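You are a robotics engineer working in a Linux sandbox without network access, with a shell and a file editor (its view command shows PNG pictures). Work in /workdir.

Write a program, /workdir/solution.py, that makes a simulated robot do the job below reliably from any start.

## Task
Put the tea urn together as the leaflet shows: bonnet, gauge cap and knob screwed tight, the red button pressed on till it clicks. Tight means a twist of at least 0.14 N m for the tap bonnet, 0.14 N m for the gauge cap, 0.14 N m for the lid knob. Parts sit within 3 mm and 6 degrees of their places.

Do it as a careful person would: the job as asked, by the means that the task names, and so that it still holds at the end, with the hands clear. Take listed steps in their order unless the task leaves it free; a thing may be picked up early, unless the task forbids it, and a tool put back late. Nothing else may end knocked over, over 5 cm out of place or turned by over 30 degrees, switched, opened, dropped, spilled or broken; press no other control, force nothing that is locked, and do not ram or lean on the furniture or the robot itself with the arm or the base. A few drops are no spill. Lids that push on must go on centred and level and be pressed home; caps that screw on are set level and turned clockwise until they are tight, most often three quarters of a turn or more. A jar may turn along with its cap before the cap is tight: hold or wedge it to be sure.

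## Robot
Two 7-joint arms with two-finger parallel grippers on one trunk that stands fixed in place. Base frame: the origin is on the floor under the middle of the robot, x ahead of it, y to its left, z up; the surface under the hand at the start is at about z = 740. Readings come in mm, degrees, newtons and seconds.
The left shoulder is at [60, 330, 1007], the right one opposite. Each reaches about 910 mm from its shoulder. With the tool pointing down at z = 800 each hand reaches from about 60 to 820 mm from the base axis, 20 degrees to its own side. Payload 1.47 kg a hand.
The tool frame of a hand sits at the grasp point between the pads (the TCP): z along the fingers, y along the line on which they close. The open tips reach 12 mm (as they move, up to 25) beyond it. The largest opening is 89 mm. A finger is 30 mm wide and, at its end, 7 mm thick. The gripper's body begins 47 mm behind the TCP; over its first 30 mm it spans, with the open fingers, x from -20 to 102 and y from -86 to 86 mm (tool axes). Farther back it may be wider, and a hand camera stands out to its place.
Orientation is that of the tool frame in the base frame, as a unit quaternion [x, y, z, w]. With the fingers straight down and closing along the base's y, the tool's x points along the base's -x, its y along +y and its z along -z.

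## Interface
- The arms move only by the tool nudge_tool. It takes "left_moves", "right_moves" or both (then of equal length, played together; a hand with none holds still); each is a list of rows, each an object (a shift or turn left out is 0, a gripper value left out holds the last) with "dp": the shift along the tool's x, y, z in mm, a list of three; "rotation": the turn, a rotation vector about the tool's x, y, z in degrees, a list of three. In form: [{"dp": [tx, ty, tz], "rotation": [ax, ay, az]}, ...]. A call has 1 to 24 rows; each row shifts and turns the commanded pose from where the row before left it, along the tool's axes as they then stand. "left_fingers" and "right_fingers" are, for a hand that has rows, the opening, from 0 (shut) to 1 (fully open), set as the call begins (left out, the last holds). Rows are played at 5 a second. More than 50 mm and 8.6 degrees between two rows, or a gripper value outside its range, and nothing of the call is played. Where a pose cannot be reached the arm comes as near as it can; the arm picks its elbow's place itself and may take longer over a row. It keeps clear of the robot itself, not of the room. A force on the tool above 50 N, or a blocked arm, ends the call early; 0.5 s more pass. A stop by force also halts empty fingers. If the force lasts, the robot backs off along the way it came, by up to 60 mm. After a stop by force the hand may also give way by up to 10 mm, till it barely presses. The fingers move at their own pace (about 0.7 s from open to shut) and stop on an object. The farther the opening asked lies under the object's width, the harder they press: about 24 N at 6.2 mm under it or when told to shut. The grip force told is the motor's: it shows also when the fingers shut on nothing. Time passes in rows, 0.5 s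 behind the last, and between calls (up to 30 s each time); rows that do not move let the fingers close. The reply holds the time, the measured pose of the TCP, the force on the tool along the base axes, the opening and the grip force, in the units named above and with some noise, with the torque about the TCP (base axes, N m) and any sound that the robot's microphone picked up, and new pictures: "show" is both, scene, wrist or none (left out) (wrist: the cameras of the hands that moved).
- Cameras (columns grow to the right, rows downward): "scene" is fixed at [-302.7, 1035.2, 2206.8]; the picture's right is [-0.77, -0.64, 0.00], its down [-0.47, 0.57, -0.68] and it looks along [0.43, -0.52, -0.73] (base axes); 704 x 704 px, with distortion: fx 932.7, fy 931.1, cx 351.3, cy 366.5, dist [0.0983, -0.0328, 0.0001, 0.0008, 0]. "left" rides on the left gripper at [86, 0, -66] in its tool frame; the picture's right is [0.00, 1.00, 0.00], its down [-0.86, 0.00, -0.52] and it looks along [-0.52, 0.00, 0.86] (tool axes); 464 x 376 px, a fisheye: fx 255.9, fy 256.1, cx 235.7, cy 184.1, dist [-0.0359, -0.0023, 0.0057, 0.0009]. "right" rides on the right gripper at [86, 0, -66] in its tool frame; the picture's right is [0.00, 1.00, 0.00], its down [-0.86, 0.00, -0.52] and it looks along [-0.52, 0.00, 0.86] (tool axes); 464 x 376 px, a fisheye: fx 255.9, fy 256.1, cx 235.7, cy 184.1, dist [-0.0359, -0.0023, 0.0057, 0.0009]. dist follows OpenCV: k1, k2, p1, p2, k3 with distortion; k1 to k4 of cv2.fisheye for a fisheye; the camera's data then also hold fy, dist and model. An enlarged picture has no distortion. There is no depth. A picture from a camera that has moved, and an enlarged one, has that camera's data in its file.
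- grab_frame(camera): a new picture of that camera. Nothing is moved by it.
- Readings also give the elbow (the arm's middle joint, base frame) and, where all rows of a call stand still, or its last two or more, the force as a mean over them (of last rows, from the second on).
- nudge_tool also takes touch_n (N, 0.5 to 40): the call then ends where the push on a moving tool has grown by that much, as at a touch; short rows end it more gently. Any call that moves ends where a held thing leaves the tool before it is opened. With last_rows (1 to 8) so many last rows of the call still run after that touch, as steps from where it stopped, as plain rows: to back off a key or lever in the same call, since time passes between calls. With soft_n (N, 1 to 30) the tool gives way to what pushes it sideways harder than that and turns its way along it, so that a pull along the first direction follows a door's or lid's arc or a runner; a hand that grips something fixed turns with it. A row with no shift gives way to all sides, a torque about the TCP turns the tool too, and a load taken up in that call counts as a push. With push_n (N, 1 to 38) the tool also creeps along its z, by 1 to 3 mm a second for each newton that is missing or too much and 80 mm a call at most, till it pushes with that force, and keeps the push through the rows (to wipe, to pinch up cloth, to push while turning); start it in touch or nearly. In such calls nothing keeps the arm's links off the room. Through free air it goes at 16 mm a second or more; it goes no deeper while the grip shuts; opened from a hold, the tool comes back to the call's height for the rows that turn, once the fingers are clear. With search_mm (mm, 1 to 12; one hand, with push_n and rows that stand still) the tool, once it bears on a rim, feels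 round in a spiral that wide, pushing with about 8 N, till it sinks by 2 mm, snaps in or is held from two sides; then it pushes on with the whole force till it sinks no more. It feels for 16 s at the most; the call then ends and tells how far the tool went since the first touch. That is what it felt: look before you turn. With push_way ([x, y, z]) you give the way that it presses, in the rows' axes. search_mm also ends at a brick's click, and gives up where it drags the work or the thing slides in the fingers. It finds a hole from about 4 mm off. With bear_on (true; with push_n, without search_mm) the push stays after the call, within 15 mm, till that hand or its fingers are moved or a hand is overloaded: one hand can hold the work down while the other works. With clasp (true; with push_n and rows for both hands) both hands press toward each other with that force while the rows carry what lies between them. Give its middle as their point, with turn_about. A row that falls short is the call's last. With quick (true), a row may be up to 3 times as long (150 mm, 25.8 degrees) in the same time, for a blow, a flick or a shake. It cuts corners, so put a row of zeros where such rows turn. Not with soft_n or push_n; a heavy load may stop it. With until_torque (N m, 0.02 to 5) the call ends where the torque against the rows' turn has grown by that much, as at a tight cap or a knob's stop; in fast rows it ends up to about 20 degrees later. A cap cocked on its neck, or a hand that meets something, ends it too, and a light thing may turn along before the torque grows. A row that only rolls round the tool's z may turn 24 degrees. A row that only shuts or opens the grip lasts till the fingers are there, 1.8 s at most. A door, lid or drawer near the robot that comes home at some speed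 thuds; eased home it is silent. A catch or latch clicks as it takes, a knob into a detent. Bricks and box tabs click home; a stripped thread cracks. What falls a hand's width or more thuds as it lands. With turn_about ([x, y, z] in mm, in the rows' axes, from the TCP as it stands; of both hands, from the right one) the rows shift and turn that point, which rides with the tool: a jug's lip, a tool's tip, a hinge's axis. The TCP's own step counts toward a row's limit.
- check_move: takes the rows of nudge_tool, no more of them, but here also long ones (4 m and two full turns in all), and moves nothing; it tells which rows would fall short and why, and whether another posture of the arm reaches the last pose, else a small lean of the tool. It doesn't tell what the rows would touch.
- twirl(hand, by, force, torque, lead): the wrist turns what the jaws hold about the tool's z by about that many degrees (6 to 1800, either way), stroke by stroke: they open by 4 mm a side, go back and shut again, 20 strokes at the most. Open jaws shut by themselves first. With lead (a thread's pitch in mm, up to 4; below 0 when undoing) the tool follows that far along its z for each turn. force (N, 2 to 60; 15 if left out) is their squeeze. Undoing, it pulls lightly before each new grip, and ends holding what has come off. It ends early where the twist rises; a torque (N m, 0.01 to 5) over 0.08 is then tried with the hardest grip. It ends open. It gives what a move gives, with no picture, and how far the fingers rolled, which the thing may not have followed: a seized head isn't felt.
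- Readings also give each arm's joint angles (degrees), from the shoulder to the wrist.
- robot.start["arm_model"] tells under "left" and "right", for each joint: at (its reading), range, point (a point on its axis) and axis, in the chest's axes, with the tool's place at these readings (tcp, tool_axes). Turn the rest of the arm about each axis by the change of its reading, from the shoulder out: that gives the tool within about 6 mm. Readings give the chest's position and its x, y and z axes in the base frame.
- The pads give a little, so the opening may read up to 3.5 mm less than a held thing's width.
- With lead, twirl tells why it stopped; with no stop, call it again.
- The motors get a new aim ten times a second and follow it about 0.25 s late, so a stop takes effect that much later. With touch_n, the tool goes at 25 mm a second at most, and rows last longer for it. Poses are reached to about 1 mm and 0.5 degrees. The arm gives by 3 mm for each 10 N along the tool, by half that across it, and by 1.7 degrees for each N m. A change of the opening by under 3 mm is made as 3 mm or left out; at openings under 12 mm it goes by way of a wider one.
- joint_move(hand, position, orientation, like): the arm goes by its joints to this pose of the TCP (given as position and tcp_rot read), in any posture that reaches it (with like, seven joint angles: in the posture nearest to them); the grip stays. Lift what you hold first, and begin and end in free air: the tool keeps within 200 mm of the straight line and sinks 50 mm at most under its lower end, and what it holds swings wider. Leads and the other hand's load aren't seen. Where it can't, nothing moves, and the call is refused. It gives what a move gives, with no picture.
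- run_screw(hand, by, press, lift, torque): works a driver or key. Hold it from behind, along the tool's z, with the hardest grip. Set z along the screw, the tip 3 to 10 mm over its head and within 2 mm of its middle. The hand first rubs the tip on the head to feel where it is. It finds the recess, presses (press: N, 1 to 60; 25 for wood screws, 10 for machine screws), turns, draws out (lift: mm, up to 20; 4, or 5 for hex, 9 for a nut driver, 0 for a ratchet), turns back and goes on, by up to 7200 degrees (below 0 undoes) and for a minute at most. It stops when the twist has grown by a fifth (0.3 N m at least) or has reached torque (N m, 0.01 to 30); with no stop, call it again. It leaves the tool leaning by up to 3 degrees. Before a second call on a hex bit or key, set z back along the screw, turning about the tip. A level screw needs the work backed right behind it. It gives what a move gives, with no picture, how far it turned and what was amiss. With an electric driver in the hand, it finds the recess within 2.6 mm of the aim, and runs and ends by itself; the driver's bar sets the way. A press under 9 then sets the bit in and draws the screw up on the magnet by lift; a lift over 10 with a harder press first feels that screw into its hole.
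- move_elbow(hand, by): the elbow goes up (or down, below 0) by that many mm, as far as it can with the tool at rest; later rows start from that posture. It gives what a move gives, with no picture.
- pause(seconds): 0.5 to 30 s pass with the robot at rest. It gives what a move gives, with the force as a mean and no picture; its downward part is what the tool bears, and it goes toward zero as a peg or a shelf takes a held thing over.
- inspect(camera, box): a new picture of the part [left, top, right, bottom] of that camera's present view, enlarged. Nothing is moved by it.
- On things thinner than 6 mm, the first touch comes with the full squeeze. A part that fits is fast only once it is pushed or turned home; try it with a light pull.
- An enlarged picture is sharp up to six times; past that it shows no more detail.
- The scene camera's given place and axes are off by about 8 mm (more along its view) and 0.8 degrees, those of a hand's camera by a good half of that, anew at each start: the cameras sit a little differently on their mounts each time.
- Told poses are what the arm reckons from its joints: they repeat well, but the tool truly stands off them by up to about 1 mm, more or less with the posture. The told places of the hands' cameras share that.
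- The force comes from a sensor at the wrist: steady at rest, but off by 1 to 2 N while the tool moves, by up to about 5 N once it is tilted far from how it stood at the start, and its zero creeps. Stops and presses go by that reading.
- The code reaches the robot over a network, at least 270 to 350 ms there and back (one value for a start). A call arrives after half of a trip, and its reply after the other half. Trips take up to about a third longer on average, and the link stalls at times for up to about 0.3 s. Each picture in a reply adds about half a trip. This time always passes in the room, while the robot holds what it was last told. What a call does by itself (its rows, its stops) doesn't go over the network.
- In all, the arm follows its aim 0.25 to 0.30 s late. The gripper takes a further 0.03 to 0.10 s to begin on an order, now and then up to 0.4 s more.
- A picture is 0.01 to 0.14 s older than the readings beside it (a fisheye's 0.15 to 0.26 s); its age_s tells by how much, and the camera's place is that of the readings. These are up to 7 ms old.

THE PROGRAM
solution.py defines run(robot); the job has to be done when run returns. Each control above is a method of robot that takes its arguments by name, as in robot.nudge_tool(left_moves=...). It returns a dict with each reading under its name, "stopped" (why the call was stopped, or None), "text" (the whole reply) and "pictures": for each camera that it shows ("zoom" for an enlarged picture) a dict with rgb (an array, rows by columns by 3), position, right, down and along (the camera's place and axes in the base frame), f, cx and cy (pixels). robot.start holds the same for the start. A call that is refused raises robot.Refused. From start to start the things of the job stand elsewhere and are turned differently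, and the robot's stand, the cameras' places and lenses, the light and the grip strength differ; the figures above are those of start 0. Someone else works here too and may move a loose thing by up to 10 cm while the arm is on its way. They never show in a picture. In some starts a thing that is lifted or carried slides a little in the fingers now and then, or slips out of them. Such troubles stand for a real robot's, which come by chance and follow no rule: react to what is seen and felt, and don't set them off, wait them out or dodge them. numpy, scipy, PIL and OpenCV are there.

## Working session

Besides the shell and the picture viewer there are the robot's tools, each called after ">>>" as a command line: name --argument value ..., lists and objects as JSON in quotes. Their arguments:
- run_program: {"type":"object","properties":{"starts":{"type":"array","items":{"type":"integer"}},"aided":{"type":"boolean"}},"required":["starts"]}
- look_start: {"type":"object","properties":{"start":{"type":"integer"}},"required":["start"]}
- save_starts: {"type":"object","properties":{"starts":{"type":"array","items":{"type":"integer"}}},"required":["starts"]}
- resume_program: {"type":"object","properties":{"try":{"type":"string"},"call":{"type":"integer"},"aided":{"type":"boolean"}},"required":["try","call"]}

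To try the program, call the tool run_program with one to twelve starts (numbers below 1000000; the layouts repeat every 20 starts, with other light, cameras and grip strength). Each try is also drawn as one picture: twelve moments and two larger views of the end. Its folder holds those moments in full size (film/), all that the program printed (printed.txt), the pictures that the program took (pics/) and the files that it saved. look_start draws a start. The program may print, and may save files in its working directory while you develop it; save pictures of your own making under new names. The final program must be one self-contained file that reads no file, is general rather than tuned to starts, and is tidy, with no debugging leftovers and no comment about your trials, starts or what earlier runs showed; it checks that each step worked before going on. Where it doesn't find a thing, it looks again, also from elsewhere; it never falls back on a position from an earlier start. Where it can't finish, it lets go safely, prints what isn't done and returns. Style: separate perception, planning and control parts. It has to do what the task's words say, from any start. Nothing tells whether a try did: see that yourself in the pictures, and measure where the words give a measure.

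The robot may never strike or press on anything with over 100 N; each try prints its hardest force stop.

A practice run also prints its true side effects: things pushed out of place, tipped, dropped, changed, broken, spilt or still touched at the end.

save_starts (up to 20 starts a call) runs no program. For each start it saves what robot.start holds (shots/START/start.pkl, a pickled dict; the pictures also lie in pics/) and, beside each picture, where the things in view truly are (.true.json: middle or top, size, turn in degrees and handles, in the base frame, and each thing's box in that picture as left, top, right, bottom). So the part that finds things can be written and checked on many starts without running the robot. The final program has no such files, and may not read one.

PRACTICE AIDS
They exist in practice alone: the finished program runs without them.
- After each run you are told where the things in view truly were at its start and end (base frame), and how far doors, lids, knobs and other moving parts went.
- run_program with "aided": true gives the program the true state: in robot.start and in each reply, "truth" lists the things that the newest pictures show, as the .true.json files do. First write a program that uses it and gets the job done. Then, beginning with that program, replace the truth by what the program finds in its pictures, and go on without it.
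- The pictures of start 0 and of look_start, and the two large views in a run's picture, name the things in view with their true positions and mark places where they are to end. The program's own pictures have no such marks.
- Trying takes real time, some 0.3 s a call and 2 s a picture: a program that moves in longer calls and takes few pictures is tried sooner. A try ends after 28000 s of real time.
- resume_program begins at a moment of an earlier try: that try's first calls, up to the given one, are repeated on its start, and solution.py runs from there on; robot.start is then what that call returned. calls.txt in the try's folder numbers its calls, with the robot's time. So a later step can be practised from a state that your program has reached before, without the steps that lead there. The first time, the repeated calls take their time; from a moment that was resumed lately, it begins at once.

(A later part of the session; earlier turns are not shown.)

```bash
cd /workdir; cat src/00_geometry.py src/10_models.py
```

```text
"""Puts the tea urn together in the leaflet's order.

Parts of this file: geometry, models, perception, planning, control, the job.
Units are mm, degrees, newtons and N m. A pose is a 4 x 4 matrix in the base frame.
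"""
import itertools
import math
from dataclasses import dataclass, field, replace
from functools import cached_property

import cv2
import numpy as np
from scipy.optimize import linear_sum_assignment
from scipy.spatial.transform import Rotation

# ======================================================================================
# Geometry
# ======================================================================================

UP = np.array([0.0, 0.0, 1.0])


def shift(x=0.0, y=0.0, z=0.0):
    pose = np.eye(4)
    pose[:3, 3] = x, y, z
    return pose


def turn(x=0.0, y=0.0, z=0.0):
    """The turn given by a rotation vector in degrees."""
    pose = np.eye(4)
    pose[:3, :3] = cv2.Rodrigues(np.radians([x, y, z]))[0]
    return pose


def turn_towards(first, second, share=1.0):
    """This share of the shortest turn from one direction to another."""
    axis = np.cross(first, second)
    return turn(*(share * math.degrees(math.atan2(norm(axis), first @ second)) * unit(axis)))


def nudge(values):
    """The pose of six values: a shift and a rotation vector."""
    return shift(*values[:3]) @ turn(*values[3:6])


def about(point, pose):
    """The same motion with this point for its origin."""
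    return shift(*point) @ pose @ shift(*np.negative(point))


def inverse(pose):
    return np.linalg.inv(pose)


def apply(pose, points):
    return np.asarray(points, float) @ pose[:3, :3].T + pose[:3, 3]


def place_of(pose):
    return pose[:3, 3].copy()


def rotation_of(pose):
    return np.degrees(Rotation.from_matrix(pose[:3, :3]).as_rotvec())


def yaw_of(pose):
    return math.degrees(math.atan2(pose[1, 0], pose[0, 0]))


def tilt_of(pose):
    return math.degrees(math.acos(np.clip(pose[2, 2], -1, 1)))


def wrap(angle, period=360.0):
    return (angle + period / 2) % period - period / 2


def norm(vector):
    return float(np.linalg.norm(vector))


def unit(vectors):
    return vectors / (np.linalg.norm(vectors, axis=-1, keepdims=True) + 1e-12)


def apart(points, gap):
    """These points without those that lie within this gap of an earlier one."""
    chosen = []
    for point in points:
        if all(norm(point - other) > gap for other in chosen):
            chosen.append(point)
    return chosen


def blend(first, second, share):
    """The pose that lies this share of the straight way from one pose to another."""
    pose = first @ turn(*(share * rotation_of(inverse(first) @ second)))
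    pose[:3, 3] = (1 - share) * first[:3, 3] + share * second[:3, 3]
    return pose


def mismatch(first, second):
    """How far two poses are apart, a degree counting as a millimetre and a half."""
    return max(norm((first - second)[:3, 3]), 1.5 * norm(rotation_of(inverse(first) @ second)))


def line(first, last, step, swivel=8.0):
    """Poses along the straight way, at most a step and a swivel apart, the first left out."""
    count = math.ceil(max(norm((last - first)[:3, 3]) / step, norm(rotation_of(inverse(first) @ last)) / swivel, 1))
    return [blend(first, last, (i + 1) / count) for i in range(count)]


def retrace(poses, step):
    """Poses along the way through these ones, at most a step apart, the first left out."""
    return [pose for first, last in zip(poses, poses[1:]) for pose in line(first, last, step)]


def attitude(yaw, pitch=0.0):
    """Fingers down. At yaw 0 the camera is on the robot's side; pitch leans the hand to that side."""
    return turn(z=yaw) @ turn(y=180 - pitch)


@dataclass(frozen=True)
class Tube:
    """An upright cylinder, hollow if it has an inner radius."""
    outer: float
    low: float
    high: float
    inner: float = 0.0
    at: tuple = (0.0, 0.0)

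    def distance(self, points):
        radius = np.hypot(points[..., 0] - self.at[0], points[..., 1] - self.at[1])
        across = np.maximum(radius - self.outer, self.inner - radius) if self.inner else radius - self.outer
        along = np.maximum(self.low - points[..., 2], points[..., 2] - self.high)
        return np.hypot(np.maximum(across, 0), np.maximum(along, 0)) + np.minimum(np.maximum(across, along), 0)

    def outline(self, eye):
        """Its two flanks, as an eye at this place sees them."""
        towards = eye[:2] - self.at
        lean = math.acos(min(1.0, self.outer / max(norm(towards), 1e-6)))
        angles = math.atan2(towards[1], towards[0]) + np.array([-lean, lean])
        sides = np.add(self.at, self.outer * np.stack([np.cos(angles), np.sin(angles)], axis=1))
        return np.vstack([segment((*side, self.low), (*side, self.high)) for side in sides])

    def skin(self, step):
        return np.vstack([circle(self.outer, z, self.at, step)[:, :3] for z in spaced(self.low, self.high, step)])


@dataclass(frozen=True)
class Block:
    """A box given by its spans along x, y and z."""
    x: tuple
    y: tuple
    z: tuple

    def distance(self, points):
        spans = np.sort([self.x, self.y, self.z])
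        beyond = np.maximum(spans[:, 0] - points, points - spans[:, 1])
        return np.linalg.norm(np.maximum(beyond, 0), axis=-1) + np.minimum(beyond.max(axis=-1), 0)

    def skin(self, step):
        points = np.array(list(itertools.product(*(spaced(*span, step) for span in (self.x, self.y, self.z)))))
        return points[self.distance(points) > -1e-6]


@dataclass(frozen=True)
class Puck:
    """An upright cylinder with rounded edges. One that is open below stands on something else."""
    outer: float
    low: float
    high: float
    rounding: float
    open_below: bool = False

    def distance(self, points):
        core = Tube(self.outer - self.rounding, self.low + self.rounding, self.high - self.rounding)
        return core.distance(points) - self.rounding

    def skin(self, step):
        return Tube(self.outer, self.low, self.high).skin(step)

    def outline(self, eye):
        edges = [Tube(self.outer, self.low + self.rounding, self.high - self.rounding).outline(eye)]
        for end, side in [(self.high, 1), (self.low, -1)][:2 - self.open_below]:
            rows = circle(self.outer, end)
            outward, towards = rows[:, :3] * (1, 1, 0) / self.outer, eye - rows[:, :3]
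            slope = np.arctan(-(towards * outward).sum(axis=1) / (towards[:, 2] + 1e-9))
            rows[:, :3] = outward * (self.outer - self.rounding * (1 - np.cos(slope)))[:, None]
            rows[:, 2] = end + self.rounding * (np.sin(slope) - side)
            edges.append(rows[side * slope > 0])
        return np.vstack(edges)


@dataclass(frozen=True)
class Ground:
    """Things of unknown height, given by each cell's distance from the ground that they cover."""
    gaps: np.ndarray
    corner: tuple
    step: float

    def distance(self, points):
        cells = ((points[:, :2] - self.corner) / self.step).astype(int)
        columns, rows = np.clip(cells, 0, np.array(self.gaps.shape[::-1]) - 1).T
        return self.gaps[rows, columns]

    def shared_with(self, other):
        """The ground that both cover."""
        return self if other is None else replace(self, gaps=np.maximum(self.gaps, other.gaps))


def spaced(first, last, step):
    return np.linspace(first, last, math.ceil(abs(last - first) / step) + 1)


def circle(radius, z, at=(0.0, 0.0), step=None):
    """Edge points of a level circle, as rows of place and direction."""
    count = math.ceil(2 * math.pi * radius / step) if step else int(24 + radius)
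    angle = np.arange(count) * 2 * math.pi / count
    cos, sin = np.cos(angle), np.sin(angle)
    return np.stack([at[0] + radius * cos, at[1] + radius * sin, 0 * cos + z, -sin, cos, 0 * cos], axis=1)


def segment(first, last):
    first, last = np.array(first, float), np.array(last, float)
    count = int(4 + norm(last - first) / 4)
    shares = np.linspace(0.1, 0.9, count)[:, None]
    return np.hstack([first + shares * (last - first), np.tile(unit(last - first), (count, 1))])


def rectangle(x, y, z):
    corners = [(x[0], y[0], z), (x[1], y[0], z), (x[1], y[1], z), (x[0], y[1], z)]
    return np.vstack([segment(corners[i - 1], corners[i]) for i in range(4)])


def uprights(xs, ys, z):
    return np.vstack([segment((x, y, z[0]), (x, y, z[1])) for x in xs for y in ys])


@dataclass(frozen=True)
class Shape:
    """Solids (they hide things and are kept clear of) and the edges that show in pictures.

    Pucks show their outlines, and the tubes listed as rounds their flanks, wherever the eye is.
    """
    solids: list
    edges: list = ()
    rounds: list = ()

    def distance(self, points):
        return np.min([solid.distance(points) for solid in self.solids], axis=0)

    def skin(self, step=8.0):
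        return np.vstack([solid.skin(step) for solid in self.solids])

    @cached_property
    def size(self):
        """How far it reaches from its origin."""
        return float(np.linalg.norm(self.skin(40), axis=1).max())

    def outline(self, eye):
        """The edge points that an eye at this place in the shape's frame would look for."""
        pucks = [solid for solid in self.solids if isinstance(solid, Puck)]
        return np.vstack([*self.edges, *(body.outline(eye) for body in (*pucks, *self.rounds))])

    def hides(self, points, eye):
        """Which points this shape hides from the eye, all in its own frame."""
        ways = unit(eye - points)
        ends = np.linalg.norm(eye - points, axis=1) - 5
        gone, hidden = np.full(len(points), 1.0), np.zeros(len(points), bool)
        for _ in range(40):
            clear = self.distance(points + gone[:, None] * ways)
            hidden |= (clear < -0.15) & (gone < ends)
            gone += np.maximum(clear, 0.7)
        return hidden


# ======================================================================================
# Models: the urn, its parts and the hand
# ======================================================================================

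TABLE = 740.0

# The urn's frame lies on the table under the middle of its body; the tap points along -x.
TAP, GAUGE, MIDDLE = (-140.0, 0.0), (0.0, -110.0), (0.0, 0.0)
TAP_TOP, GAUGE_TOP, SOCKET_TOP, RIM_TOP, LEDGE = 145.0, 256.0, 125.0, 251.0, 232.5


def both(span):
    return span, (-span[1], -span[0])


def mouth(outer, inner, top, depth, at=MIDDLE):
    wall = Tube(outer, top - depth, top, inner, at)
    return Shape([wall], [circle(outer, top, at), circle(inner, top, at)], [wall])


def hub_disc(radius, height):
    hub = Tube(9, 3, height, 5)
    return Shape([Tube(radius, 0, 3, 5), hub], [circle(radius, 3), circle(9, height), circle(5, height)], [hub])


PLATE = Shape(
    [Block((-186, 85), (-84, 84), (0, 6))] + [Block((-178, -101), y, (6, 12)) for y in both((29.9, 34))],
    [segment((-186, -84, z), (-186, 84, z)) for z in (0, 6)]
    + [segment((-186, y, 6), (-60, y, 6)) for y in (-84, 84)])
RAILS = Shape(
    PLATE.solids,
    PLATE.edges[1:] + [segment((-178, y, 11.6), (-101, y, 11.6)) for y in (-34, -30, 30, 34)]
    + [uprights([-178.2], (-34.2, -29.8, 29.8, 34.2), (7, 11))])
TAP_MOUTH = mouth(12.6, 9.9, TAP_TOP, 17, TAP)
GAUGE_MOUTH = mouth(10.5, 7.9, GAUGE_TOP, 16, GAUGE)
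GAUGE_SOCKET = mouth(10.5, 7.9, SOCKET_TOP, 16, GAUGE)
RIM = Shape([Tube(83.5, 228, RIM_TOP, 81), Tube(83.5, 228, LEDGE, 72)], [circle(83.5, RIM_TOP), circle(72, LEDGE)])
BODY = Shape(
    [*RIM.solids, Tube(75, 0, 110), Tube(75, 110, LEDGE, 72),
     Tube(12.6, 112, TAP_TOP, 9.9, TAP), Tube(6, 98, 112, 0, TAP), Block((-130, -70), (-7, 7), (116, 130)),
     Tube(10.5, 236, GAUGE_TOP, 7.9, GAUGE), Block((-5, 5), (-100, -82), (238, 247)),
     Tube(10.5, 103, SOCKET_TOP, 7.9, GAUGE), Block((-4, 4), (-100, -72), (110, 120))])
URN = Shape([*PLATE.solids, *BODY.solids], [*PLATE.edges, *RIM.edges, *TAP_MOUTH.edges, *GAUGE_MOUTH.edges])

PAN = Shape(
    [Block((-37.4, 37.4), (-27.9, 27.9), (0, 3))]
    + [Block(x, (-27.9, 27.9), (0, 20)) for x in both((34.5, 37.4))]
    + [Block((-37.4, 37.4), y, (0, 20)) for y in both((25, 27.9))],
    [rectangle((-37.4, 37.4), (-27.9, 27.9), z) for z in (0, 20)] + [rectangle((-34.5, 34.5), (-25, 25), 20)])
GRID = Shape(
    [Block((-33.5, 33.5), (-24, 24), (11, 14))]
    + [Block((-33.5, 33.5), y, (0, 14)) for y in both((21, 24))]
    + [Block(x, (-8, 8), (14, 27)) for x in both((29.5, 33.5))],
    [rectangle((-33.5, 33.5), (-24, 24), 14)] + [rectangle(x, (-8, 8), 27) for x in both((29.5, 33.5))]
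    + [rectangle((-33.5, 33.5), y, 0) for y in both((21, 24))]
    + [segment((x, -21, 11), (x, 21, 11)) for x in (-33.5, 33.5)]
    + [uprights((-33.5, 33.5), (-24, -21, 21, 24), (0, 12)), uprights((-33, -29.5, 29.5, 33), (-8, 8), (15, 27))])
PLUNGER = Shape([Puck(8.2, 0, 12, 0.1), Puck(4.05, 11, 46, 1.4, open_below=True)])
SPRING = Shape([Puck(7.05, 0.3, 12.5, 0.1)])
BONNET = Shape([Puck(16.9, 0, 16.3, 2)], [circle(4.7, 16.3)])
BUTTON = Shape([Puck(10.9, 0, 14, 1.6)])
GLASS = Shape([Tube(6, 0, 155, 3)], [circle(6, 155), circle(3.2, 155), circle(6, 0)], [Tube(6, 0, 155)])
HOLDER_TOP = 35.0
HOLDER = Shape([Block((-25, 25), (-25, 25), (0, HOLDER_TOP))], [rectangle((-25, 25), (-25, 25), HOLDER_TOP)])
CAP = Shape([Puck(15, 0, 27.8, 1.3)])
STEM = Shape([Tube(25, 0, 5), Tube(13, 52, 55), Tube(4.5, 0, 118), Tube(3, 0, 122)],
             [circle(25, 5), circle(13, 55), circle(3, 122)], [Tube(4.5, 12, 52), Tube(4.5, 55, 118)])
BASKET = Shape([Tube(55, 0, 45, 53), Tube(55, 0, 3.5, 5)], [circle(55, 45), circle(4.9, 3.5), circle(55, 0)])
RING = Shape([Tube(79.5, 0, 10, 72)], [circle(radius, z) for radius in (72, 79.5) for z in (0, 10)])
LID = Shape([Tube(79.7, 0, 3), Tube(40, 0, 14), Tube(10, 0, 29), Tube(2.5, 0, 39)],
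            [circle(79.7, 3), circle(10, 29), circle(2.5, 39)], [Tube(10, 19, 29), Tube(2.5, 29, 39)])
KNOB = Shape([Puck(18, 0, 22, 2)])

# The upper ends of fitted parts that others go over, in the parts' own frames.
PLUNGER_TIP = Shape([Puck(4.05, 28, 46, 1.4, open_below=True)])
STEM_TIP = Shape([Tube(4.5, 100, 118), Tube(3, 100, 122)], [circle(3, 122)], [Tube(4.5, 104, 118)])
STUD = Shape(LID.solids[2:], LID.edges[1:], LID.rounds)


@dataclass(frozen=True)
class Gate:
    """Something that a part has to pass on its way down."""
    shape: Shape
    level: float                    # how high the part's foot is when the two meet
    place: tuple = (0.0, 0.0, 0.0)  # of the shape, in the urn's frame


@dataclass(frozen=True, eq=False)
class Part:
    """A part of the urn. Its frame lies in the middle of its foot."""
    name: str
    shape: Shape
    site: tuple            # where its foot belongs, in the urn's frame
    gates: tuple
    width: float           # what the pads take between them
    floor: float           # how far down on it the finger tips may reach
    pitches: tuple         # how far the hand may lean while it holds it
    grips: tuple = ((0.0, 0.0),)
    oblong: bool = False
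    colour: str = None     # for telling it from things of like shape
    stands: float = 0.0    # height of its foot above the table while it waits
    drop: float = 0.0      # how far above its site the fingers have to let it go
    snaps: bool = False
    thread: float = 0.0    # how far it sinks as it is screwed on
    lead: float = 2.0      # how far it sinks with each turn
    push: float = 4.0      # how hard it is pressed down as it is tightened
    aside: float = 0.0     # how far it is held away from the camera so that its gates show beside it
    tilts: tuple = (0,)    # how it may lie after a fall, turned about its x
    leans: tuple = ()      # how it may also come to jam in its holder or lean on it
    marks: list = ()       # more edges, which tell these ways apart
    waist: float = None    # where along its z it is held to be turned upright
    either_way: bool = False   # its two ends are alike

    @cached_property
    def skin(self):
        return self.shape.skin()

    @cached_property
    def all_round(self):
        return replace(self.shape, edges=[*self.shape.edges, *self.marks])

    def lying(self, tilt, roll=0):
        """Its pose on a level ground, turned about x and then y, its middle over the origin."""
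        pose = turn(y=roll) @ turn(x=tilt) @ shift(z=-self.height / 2)
        jammed = max(self.stands, HOLDER_TOP - 180 / tilt) if self.stands and 0 < tilt < 45 else 0.0
        return shift(z=jammed - apply(pose, self.skin)[:, 2].min()) @ pose

    @property
    def propped(self):
        """Tilts and rolls with which it may lean on something."""
        rolls = [(tilt, 22) for tilt in (0, 180)] if self.oblong else []
        return rolls + [(tilt + more, 0) for tilt in self.tilts for more in (-22, 22) if 0 < tilt + more < 180]

    @cached_property
    def girth(self):
        """How wide it is along its x at the waist."""
        skin = self.shape.skin(1.5)
        return float(np.ptp(skin[abs(skin[:, 2] - self.waist) < 1, 0]))

    @property
    def tipping(self):
        """The tilt from which it would surely still fall back onto its foot."""
        return 0.6 * math.degrees(math.atan2(self.skin[:, 1].max(), self.height / 2))

    @property
    def fastens(self):
        return bool(self.thread) or self.snaps

    @property
    def sign(self):
        """The shape that it is found by on the table."""
        return HOLDER if self.stands else self.shape

    @property
    def radius(self):
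        return float(np.hypot(*self.skin[:, :2].T).max())

    @property
    def height(self):
        return float(self.skin[:, 2].max())

    @property
    def rest(self):
        """How high its foot is at the end of the way down."""
        return self.site[2] + self.drop + self.thread

    @property
    def hover(self):
        """Where it is held, from its site, while the hand looks at both."""
        foot = 290 if self.aside and self.site[:2] == MIDDLE else max(54, self.gates[0].level + 12 + 0.4 * self.radius)
        return np.array([-30.0 * self.oblong, 0, foot - self.site[2]])

    @property
    def over(self):
        """How high its foot is as it comes in over its site."""
        return max(self.gates[0].level, RIM_TOP if self.aside else 0) + 11

    @property
    def entry(self):
        """From where the hand comes to that place: the pan and its grid go in under the tap."""
        return np.array([-32.0 * self.oblong, 0, 0])


PAN_SITE, PLUNGER_SITE, STEM_SITE, LID_SITE = (*TAP, 6), (*TAP, 122), (*MIDDLE, 110), (*MIDDLE, 242.7)
OVER_STEM, INTO_RIM = (Gate(STEM_TIP, 232, STEM_SITE),), (Gate(RIM, RIM_TOP),)
LEANING, ANY_LEAN, TUMBLING = (10, 18), (0, 12, 24), (0, 90, 180)
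PARTS = [
    Part("drip pan", PAN, PAN_SITE, (Gate(RAILS, 12.5),),
         width=56, floor=9, pitches=(32,), grips=((-29, 0),), oblong=True,
         tilts=TUMBLING, marks=[uprights((-37.4, 37.4), (-27.9, 27.9), (0, 20))], waist=10),
    Part("drip grid", GRID, (*TAP, 10), (Gate(PAN, 26, PAN_SITE),),
         width=16, floor=18.3, pitches=(28,), grips=((-31.5, 0),), oblong=True,
         tilts=(*TUMBLING, 141), marks=[segment((-33.5, y, 11), (33.5, y, 11)) for y in (-21, 21)], waist=13),
    Part("tap plunger", PLUNGER, PLUNGER_SITE, (Gate(TAP_MOUTH, TAP_TOP),),
         width=8, floor=30, pitches=LEANING,
         tilts=(0, 97), waist=28),
    Part("tap spring", SPRING, (*TAP, 134), (Gate(PLUNGER_TIP, 168, PLUNGER_SITE),),
         width=14, floor=5, pitches=LEANING, drop=8,
         tilts=(0, 90), marks=[circle(5.4, z) for z in (0.3, 12.5)] + [circle(7.05, z) for z in (2.5, 5, 7.5, 10)], waist=6.4,
         either_way=True),
    Part("tap bonnet", BONNET, (*TAP, 136), (Gate(PLUNGER_TIP, 156, PLUNGER_SITE), Gate(TAP_MOUTH, TAP_TOP)),
         width=34, floor=2.5, pitches=LEANING, colour="black", thread=6,
         tilts=TUMBLING, marks=[circle(12.9, 0)], waist=8),
    Part("red tap button", BUTTON, (*TAP, 159), (Gate(PLUNGER_TIP, 168, PLUNGER_SITE),),
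         width=22, floor=3, pitches=LEANING, colour="red", snaps=True,
         tilts=TUMBLING, marks=[circle(4.2, 0)], waist=7),
    Part("gauge tube", GLASS, (*GAUGE, 116), (Gate(GAUGE_MOUTH, GAUGE_TOP), Gate(GAUGE_SOCKET, SOCKET_TOP)),
         width=12, floor=141, pitches=(*ANY_LEAN, 36), stands=5, drop=3, aside=14,
         tilts=(0, 90), leans=(5, 10, 15, 20, 101, 106, 112), marks=[circle(3.2, 0)], waist=151.5, either_way=True),
    Part("gauge cap", CAP, (*GAUGE, 248), (Gate(GAUGE_MOUTH, GAUGE_TOP + 0.4),),
         width=30, floor=12, pitches=ANY_LEAN, colour="blue", thread=6,
         tilts=TUMBLING, marks=[circle(10.9, 0)], waist=14),
    Part("pump stem", STEM, STEM_SITE, INTO_RIM,
         width=9, floor=100, pitches=ANY_LEAN,
         tilts=(0, 100), marks=[circle(25, 0), circle(13, 52)], waist=85),
    Part("leaf basket", BASKET, (*MIDDLE, 165), OVER_STEM,
         width=5, floor=34, pitches=(0,), grips=((0, 53), (0, -53)), drop=15, aside=60),
    Part("white filter disc", hub_disc(49, 32), (*MIDDLE, 169), OVER_STEM,
         width=18, floor=17, pitches=(0, 12), aside=55),
    Part("water spreader", hub_disc(57, 16), (*MIDDLE, 210), OVER_STEM,
         width=18, floor=5, pitches=(0, 12), aside=60),
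    Part("sealing ring", RING, (*MIDDLE, LEDGE), INTO_RIM,
         width=9, floor=5, pitches=(0,), grips=((0, 75), (0, -75)), drop=15),
    Part("urn lid", LID, LID_SITE, INTO_RIM,
         width=20, floor=19, pitches=(0, 12), aside=35),
    Part("lid knob", KNOB, (*MIDDLE, 271.5), (Gate(STUD, 281.5, LID_SITE),),
         width=36, floor=5, pitches=ANY_LEAN, colour="black", thread=5, lead=1.25, push=14,
         tilts=TUMBLING, marks=[circle(3.1, 0)], waist=11),
]
(DRIP_PAN, DRIP_GRID, TAP_PLUNGER, TAP_SPRING, TAP_BONNET, TAP_BUTTON, GAUGE_TUBE, GAUGE_CAP, PUMP_STEM,
 LEAF_BASKET, FILTER_DISC, SPREADER, SEALING_RING, URN_LID, LID_KNOB) = PARTS

# The robot's own stand, from the table's level under its middle, and an arm's base under its shoulder.
PLATFORM = Shape([Block((-300, 155), (-700, 700), (-100, 0))])
ARM_BASE = Shape([Tube(85, 0, 340)])

FULL_OPENING = 88.8
PAD_HALF_WIDTH = 16.0


def tip_reach(gap):
    """How far the finger tips reach beyond the TCP: they swing on links 55 mm long."""
    return math.sqrt(55 ** 2 - (35.5 - (FULL_OPENING - gap) / 2) ** 2) - 30.0


def gripper_shape(gap):
    """The gripper, in the tool frame."""
    tip, side = tip_reach(gap), gap / 2
    solids = [Block((-26, 26), (-51, 51), (-85, -47)), Block((-37, 37), (-51, 51), (-185, -85)),
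              Block((-56, -32), (-17, 17), (-120, -83))]
    joint, knuckle = np.array([side + 11, tip - 47]), np.array([48 + 0.385 * gap, -44 - 0.34 * gap])
    solids += [Block((-16, 16), y, (tip - 41, tip)) for y in both((side, side + 7))]
    solids += [Block((-11, 11), y, (tip - 54, tip - 9)) for y in both((side, side + 14))]
    for share in np.linspace(0, 1, 4):
        y, z = joint + share * (knuckle - joint)
        solids += [Block((-10, 10), span, (z - 12, z + 7)) for span in both((y - 7, y + 7))]
    return Shape(solids)


def hand_shape(gap):
    """The gripper with its camera."""
    return Shape([*gripper_shape(gap).solids, Block((90, 110), (-13, 13), (-100, -67)), Block((37, 90), (-13, 13), (-125, -80))])
```

```bash
cd /workdir; sed -n 1,330p src/30_planning.py
```

```text
# ======================================================================================
# Planning: postures, clearance and grasps
# ======================================================================================

SAFE = 22.0   # a grasp that costs more than this is near the end of the arm's reach or near other things
PLAY, SIDE_PLAY, TIGHT_PLAY = 20.0, 11.0, 5.0   # how much wider the fingers open than a part that stands, lies, or is hemmed in
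SIDE_RISE = CARRYING = 60.0   # how high a fallen part is lifted, and how high any part is carried at least


class Arm:
    """The kinematics of one arm, always with the elbow straight up."""

    def __init__(self, start, side):
        model = start["arm_model"][side]
        chest = shift(*start["chest position"])
        chest[:3, :3] = np.array(start["chest axes"], float).T
        self.sign = 1 if side == "left" else -1
        self.home, self.limits = np.array(model["at"]), np.array(model["range"])
        self.points, self.axes = apply(chest, model["point"]), unit(np.array(model["axis"]) @ chest[:3, :3].T)
        self.tool = shift(*apply(chest, model["tcp"]))
        self.tool[:3, :3] = Rotation.from_matrix(chest[:3, :3] @ np.array(model["tool_axes"]).T).as_matrix()
        self.shoulder = self.points[0]

    def forward(self, joints):
        """The tool's pose, and a point on each joint's axis with that axis."""
        turns = Rotation.from_rotvec(self.axes * np.radians(joints - self.home)[:, None]).as_matrix()
        chain, points, axes = np.eye(4), np.empty((7, 3)), np.empty((7, 3))
        for i, (point, axis, link) in enumerate(zip(self.points, self.axes, turns)):
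            points[i], axes[i] = chain[:3, :3] @ point + chain[:3, 3], chain[:3, :3] @ axis
            chain[:3, 3] += chain[:3, :3] @ (point - link @ point)
            chain[:3, :3] = chain[:3, :3] @ link
        return chain @ self.tool, points, axes

    def bearing(self, point):
        return math.degrees(math.atan2(point[1] - self.shoulder[1], point[0] - self.shoulder[0]))

    def solve(self, pose, margin=4.0, bend=0.0):
        """Joint angles for this pose of the tool, or None where it is near a limit or bends the elbow too little."""
        free = [0, 1, 3, 4, 5, 6]
        joints = np.array([-self.sign * self.bearing(place_of(pose)), 5, 0, 95, 0, 85, 0.0])
        tool, _, axes = self.forward(joints)
        joints[6] = math.degrees(math.atan2(np.cross(tool[:3, 0], pose[:3, 0]) @ axes[6], tool[:3, 0] @ pose[:3, 0]))
        for _ in range(25):
            tool, points, axes = self.forward(joints)
            miss = np.r_[(pose - tool)[:3, 3] / 300, cv2.Rodrigues(pose[:3, :3] @ tool[:3, :3].T)[0].ravel()]
            if norm(miss) < 1e-3:
                joints[6] = wrap(joints[6])
                spare = np.minimum(joints - self.limits[:, 0], self.limits[:, 1] - joints)
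                return joints if spare.min() > margin and joints[3] > max(24 + margin, bend) else None
            slopes = np.vstack([np.cross(axes, tool[:3, 3] - points).T / 300, axes.T])[:, free]
            step = np.degrees(np.linalg.solve(slopes.T @ slopes + 1e-3 * np.eye(6), slopes.T @ miss))
            joints[free] += step * min(1.0, 30 / abs(step).max())
        return None

    def arc(self, start, end, count=9):
        """Poses of the tool while the joints go straight from one posture to another."""
        return [self.forward(joints)[0] for joints in np.linspace(start, end, count)]

    def loaded_arc(self, start, end, count):
        """The same with a load in the hand: the robot then keeps its tilt, or changes it in the shortest way."""
        poses = self.arc(start, end, count)
        first, last = poses[0][2, :3], poses[-1][2, :3]
        ups = [apply(turn_towards(first, last, share), first) for share in np.linspace(0, 1, count)]
        return [about(place_of(pose), turn_towards(pose[:3, :3] @ up, UP)) @ pose for pose, up in zip(poses, ups)]

    def forearm(self, joints):
        """Middles of balls that cover the arm from the elbow to the gripper. The wrist sits in a fork on its outer side."""
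        tool, points, axes = self.forward(joints)
        wrist, fork = points[5], 55 * self.sign * axes[5]
        back = axes[4] * np.sign(axes[4] @ (points[3] - wrist))
        corners = [points[3], wrist + 290 * back, wrist + 210 * back, wrist + 130 * back, wrist + 60 * back + fork,
                   wrist + fork, wrist - 0.15 * fork, *apply(tool, [(0, 0, -285), (0, 0, -215)])]
        return np.vstack([np.linspace(first, last, 3) for first, last in zip(corners, corners[1:])])

    def strain(self, joints):
        """Grows as the arm comes near full stretch or the end of a joint's range, or folds onto its shoulder."""
        spare = np.minimum(joints - self.limits[:, 0], self.limits[:, 1] - joints)
        folded = joints[3] > 162 and abs(joints[4]) > 70
        return float(np.sum(np.maximum(0, 1 - spare / 30) ** 2) * 10 + max(0.0, 55 - joints[3]) / 2
                     + abs(joints[4]) / 15 + 40 * folded)


@dataclass
class Room:
    """What is known to stand where."""
    stand: list                                 # shapes and poses of the robot's own fixed parts
    urn: np.ndarray = None
    holder: np.ndarray = None
    loose: dict = field(default_factory=dict)   # part: pose
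    fitted: list = field(default_factory=list)
    clutter: Ground = None                      # things that are no part of the job
    brink: Ground = None                        # the table's edges

    def site(self, part):
        return self.urn @ shift(*part.site)

    def ceiling(self):
        """Above this height the air is free everywhere."""
        return TABLE + 25 + max([270] + [part.site[2] + part.height for part in self.fitted])

    def fixed(self):
        """Shapes and poses of the urn, of the parts in it, and of the tube's holder."""
        things = [(URN, self.urn), (HOLDER, self.holder), *((part.shape, self.site(part)) for part in self.fitted)]
        return [(shape, pose) for shape, pose in things if pose is not None]

    def blockers(self):
        """What hides the table and the urn's plate from view."""
        return [(BODY, self.urn), *((part.shape, self.site(part)) for part in self.fitted)]

    def things(self, but=None):
        return self.fixed() + [(part.shape, pose) for part, pose in self.loose.items() if part is not but]

    def around(self, point, but=None):
        """The things that may hide this point from a hand's camera."""
        return [(shape, pose) for shape, pose in self.things(but) if norm((place_of(pose) - point)[:2]) < shape.size + 80]

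    def ground_at(self, point):
        """The point over this one that lies on the table or on something flat."""
        points = [np.array([*point[:2], TABLE + rise]) for rise in range(14)]
        return next((trial for trial in points if clearance(self.things(), trial[None] + 0.5 * UP, 1.0) > 0), points[0])

    def is_open(self, point):
        """Whether this point is on the table and clear of the clutter."""
        return min(self.clutter.distance(point[None]), self.brink.distance(point[None]) + 10) > 0

    def crowding(self, points):
        """Grows as these points come near the clutter."""
        low = points[points[:, 2] < TABLE + 290]
        gaps = self.clutter.distance(low) + 0.22 * (low[:, 2] - TABLE)
        return (max(0.0, 45 - gaps.min(initial=45)) / 10) ** 2


def clearance(things, points, enough):
    """How far these points stay from the things; it tells no more than enough."""
    for shape, pose in things:
        near = points[np.linalg.norm(points - pose[:3, 3], axis=1) < shape.size + enough]
        if len(near):
            enough = min(enough, shape.distance(apply(inverse(pose), near)).min())
    return enough


def leeway(arm, room, joints, points, but):
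    """How far the forearm and these points of the hand stay from all known things."""
    things = room.things(but)
    return min(clearance(things + room.stand, points, 30.0), clearance(things, arm.forearm(joints), 80.0) - 50)


@dataclass
class Plan:
    """How one hand takes a part and where it lets it go."""
    side: str
    width: float
    play: float              # by how much the fingers open wider than that as they come down
    in_part: np.ndarray
    grasp: np.ndarray
    release: np.ndarray
    risk: float              # the cost of taking the part
    cost: float
    final: bool = True       # if not, the part is set down on the table, from where it can be taken better

    @property
    def opening(self):
        return min(FULL_OPENING, self.width + self.play)


def is_upright(pose):
    return tilt_of(pose) < 30


def tips_over(pitch):
    """The pose of the finger tips when they reach down to the origin. A leaning hand holds things nearer the pads' lower corner."""
    pad = np.clip(pitch / 2.5, -12, 12)
    return shift(z=(PAD_HALF_WIDTH - 2 - abs(pad)) * math.sin(math.radians(abs(pitch)))) @ attitude(0, pitch) @ shift(x=-pad)


def grasp_in_part(part, grip, pitch):
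    """The tool's pose in the part's frame."""
    return shift(*grip, part.floor) @ tips_over(pitch) @ shift(z=-tip_reach(part.width))


def look_height(part):
    """How far above its grasp the hand stops to look at a part."""
    return part.height - part.floor + 22 + 0.6 * part.radius


def start_height(part, pose):
    """From how far above the hand comes straight down to a part at this pose."""
    return look_height(part) if is_upright(pose) else SIDE_RISE


def hover_pose(part, tool):
    """Where the hand holds a part to look at it and its gates, given the tool's pose with the part at its site."""
    away = unit(-tool[:3, 0] * (1, 1, 0))
    return shift(*(part.hover + part.aside * away)) @ tool


def pose_cost(arm, room, tools, skin, part, margin):
    """The cost of the hand's way through these poses, the lowest first, or None if it can't be done."""
    postures = [arm.solve(tool, 8.0) for tool in tools]
    if any(joints is None or abs(postures[0][6] - joints[6]) > 90 for joints in postures):
        return None
    points = np.vstack([apply(tool, skin) for tool in tools])
    clear = leeway(arm, room, postures[0], points, part)
    if clear < margin:
        return None
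    crowding = room.crowding(points) + room.crowding(arm.forearm(postures[0]) - 50 * UP)
    return max(map(arm.strain, postures)) + 60 / clear + abs(postures[0][6]) / 60 + crowding


def cheapest(arm, room, part, in_part, ways, skin, margin):
    """Cost and first pose of the best of these ways from which the hand can also rise with the part."""
    costs = [(pose_cost(arm, room, tools, skin, part, margin), tools) for tools in ways]
    body = np.vstack([skin, apply(inverse(in_part), part.skin)])
    for cost, tools in sorted((pair for pair in costs if pair[0] is not None), key=lambda pair: pair[0]):
        if way_up(arm, room, tools[-1], body, part):
            return cost, tools[0]
    return None, None


def plan_release(arm, room, part, in_part):
    """The best pose of the tool with the part at its site."""
    skin = hand_shape(part.width + 8).skin(12)
    if part.oblong:
        yaws = [0]
    elif part.site[:2] == TAP:
        yaws = [arm.sign * yaw for yaw in (10, 25, 40)]
    else:
        yaws = range(0, 360, 20)
    tools = [room.site(part) @ turn(z=yaw) @ in_part for yaw in yaws]
    ways = [[*(shift(z=rise) @ tool for rise in np.linspace(part.drop, part.over - part.site[2], 3)),
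             hover_pose(part, tool), shift(*part.entry) @ hover_pose(part, tool)] for tool in tools]
    return cheapest(arm, room, part, in_part, ways, skin[skin[:, 2] < -20], 0.5)


def plan_pick(arm, room, part, in_part, pose, step=15):
    """The best pose of the tool on the part where it stands at this pose."""
    skin = hand_shape(part.width + PLAY).skin(12)
    tools = [pose @ turn(z=yaw) @ in_part for yaw in range(0, 360, 180 if part.oblong else step)]
    ways = [[shift(z=rise) @ tool for rise in np.linspace(0, look_height(part) + 5, 3)] for tool in tools
            if apply(tool, skin)[:, 2].min() > TABLE + 0.6]
    return cheapest(arm, room, part, in_part, ways, skin, 4.0)


def grasps(arms, part, pose, pitches):
    """Each hand that is near enough, with each way of holding the part and the cost of choosing these."""
    for (side, arm), pitch, grip in itertools.product(arms.items(), pitches, part.grips):
        beyond = -arm.sign * pose[1, 3]
        if beyond < 230 and norm(place_of(pose) - arm.shoulder) < 950:
            yield side, grasp_in_part(part, grip, pitch), abs(pitch) / (1.5 if part.thread else 3) + max(0.0, beyond) / 15


def plan_direct(arms, room, part, pose):
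    """Ways to bring a part from this pose to its site, the best first."""
    plans = []
    for side, in_part, cost in grasps(arms, part, pose, part.pitches):
        risk, grasp = plan_pick(arms[side], room, part, in_part, pose)
        more, release = (None, None) if grasp is None else plan_release(arms[side], room, part, in_part)
        if release is not None:
            plans.append(Plan(side, part.width, PLAY, in_part, grasp, release, risk, risk + cost + more))
    return sorted(plans, key=lambda plan: plan.cost)


def free_places(room, part, radius):
    """Places on the open table with this much room round them, the handiest first."""
    places = np.array(list(itertools.product(range(280, 700, 20), range(-480, 481, 20), [TABLE])))
    places = places[np.minimum(room.clutter.distance(places) - 25, room.brink.distance(places)) > radius + 15]
    things = room.things(part) + [(URN, room.urn @ shift(z=-200))]
    gaps = [shape.distance(apply(inverse(pose), places + height * UP)) for shape, pose in things for height in (3, 40)]
    spare = np.minimum(np.min(gaps, axis=0) - radius, 90)
    behind_urn = (places[:, 0] > room.urn[0, 3] + 60) & (abs(places[:, 1] - room.urn[1, 3]) < 200)
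    order = np.argsort(0.15 * abs(places[:, 1]) + 0.15 * abs(places[:, 0] - 450) + 60 * behind_urn - spare)
    return apart(places[order][spare[order] > 15], 50)[:14]


def is_free(room, part, points):
    """Whether these points of a part lie on the open table, with room round them."""
    edges = min(room.clutter.distance(points).min() - 25, room.brink.distance(points).min())
    return min(edges, clearance(room.things(part), points, 16.0)) > 15


def free_spots(room, part):
    """Poses on the open table at which a part could be stood, the handiest first."""
    yaws = range(0, 180, 30) if part.oblong else (0,)
    return [shift(*place) @ turn(z=yaw) for place in free_places(room, part, max(part.radius, part.height / 2)) for yaw in yaws]


def plan_relay(arms, room, part):
    """Ways to set a part down where a hand can take it well, the best first."""
    pose, picks, plans = room.loose[part], [], []
    for side, in_part, cost in grasps(arms, part, pose, (0, 12, 24, 36, -12, -24, -36)):
        risk, grasp = plan_pick(arms[side], room, part, in_part, pose, 10)
        if grasp is not None:
            picks.append(Plan(side, part.width, PLAY, in_part, grasp, None, risk, risk + cost, final=False))
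    for spot in free_spots(room, part) if picks else ():
        if not any(plan.risk < SAFE for plan in plan_direct(arms, room, part, spot)):
            continue
        for pick in picks:
            more, release = plan_pick(arms[pick.side], room, part, pick.in_part, spot)
            if release is not None and more < SAFE:
                plans.append(replace(pick, release=release, cost=pick.cost + more))
        if plans:
            break
    return sorted(plans, key=lambda plan: plan.cost)


@dataclass
class Hold:
    """A grasp on a part that has fallen, and the part's pose as it is let go over the origin."""
    cost: float
    width: float
    in_part: np.ndarray
    end: np.ndarray


def headroom(tool, corners):
    """How much lower the hand could be before it comes too near the table."""
    return (apply(tool, corners)[:, 2] - TABLE - np.where(corners[:, 2] > -5, 0.6, 12.0)).min()


def side_hold(part, pose, spin, pitch, tilt):
    """A hold at the waist for taking a part at this pose and setting it down with this tilt.

    The less room the table leaves the fingers, the nearer to a corner of the pads the part is held.
    """
    tip, hand = tip_reach(part.girth), hand_shape(part.girth + 1)
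    held = shift(z=part.waist) @ attitude(spin, pitch)
    end = turn(y=math.copysign(tilt, pitch)) @ turn(z=-spin) @ shift(z=-part.height / 2)
    end = shift(z=TABLE - apply(end, part.skin)[:, 2].min()) @ end
```

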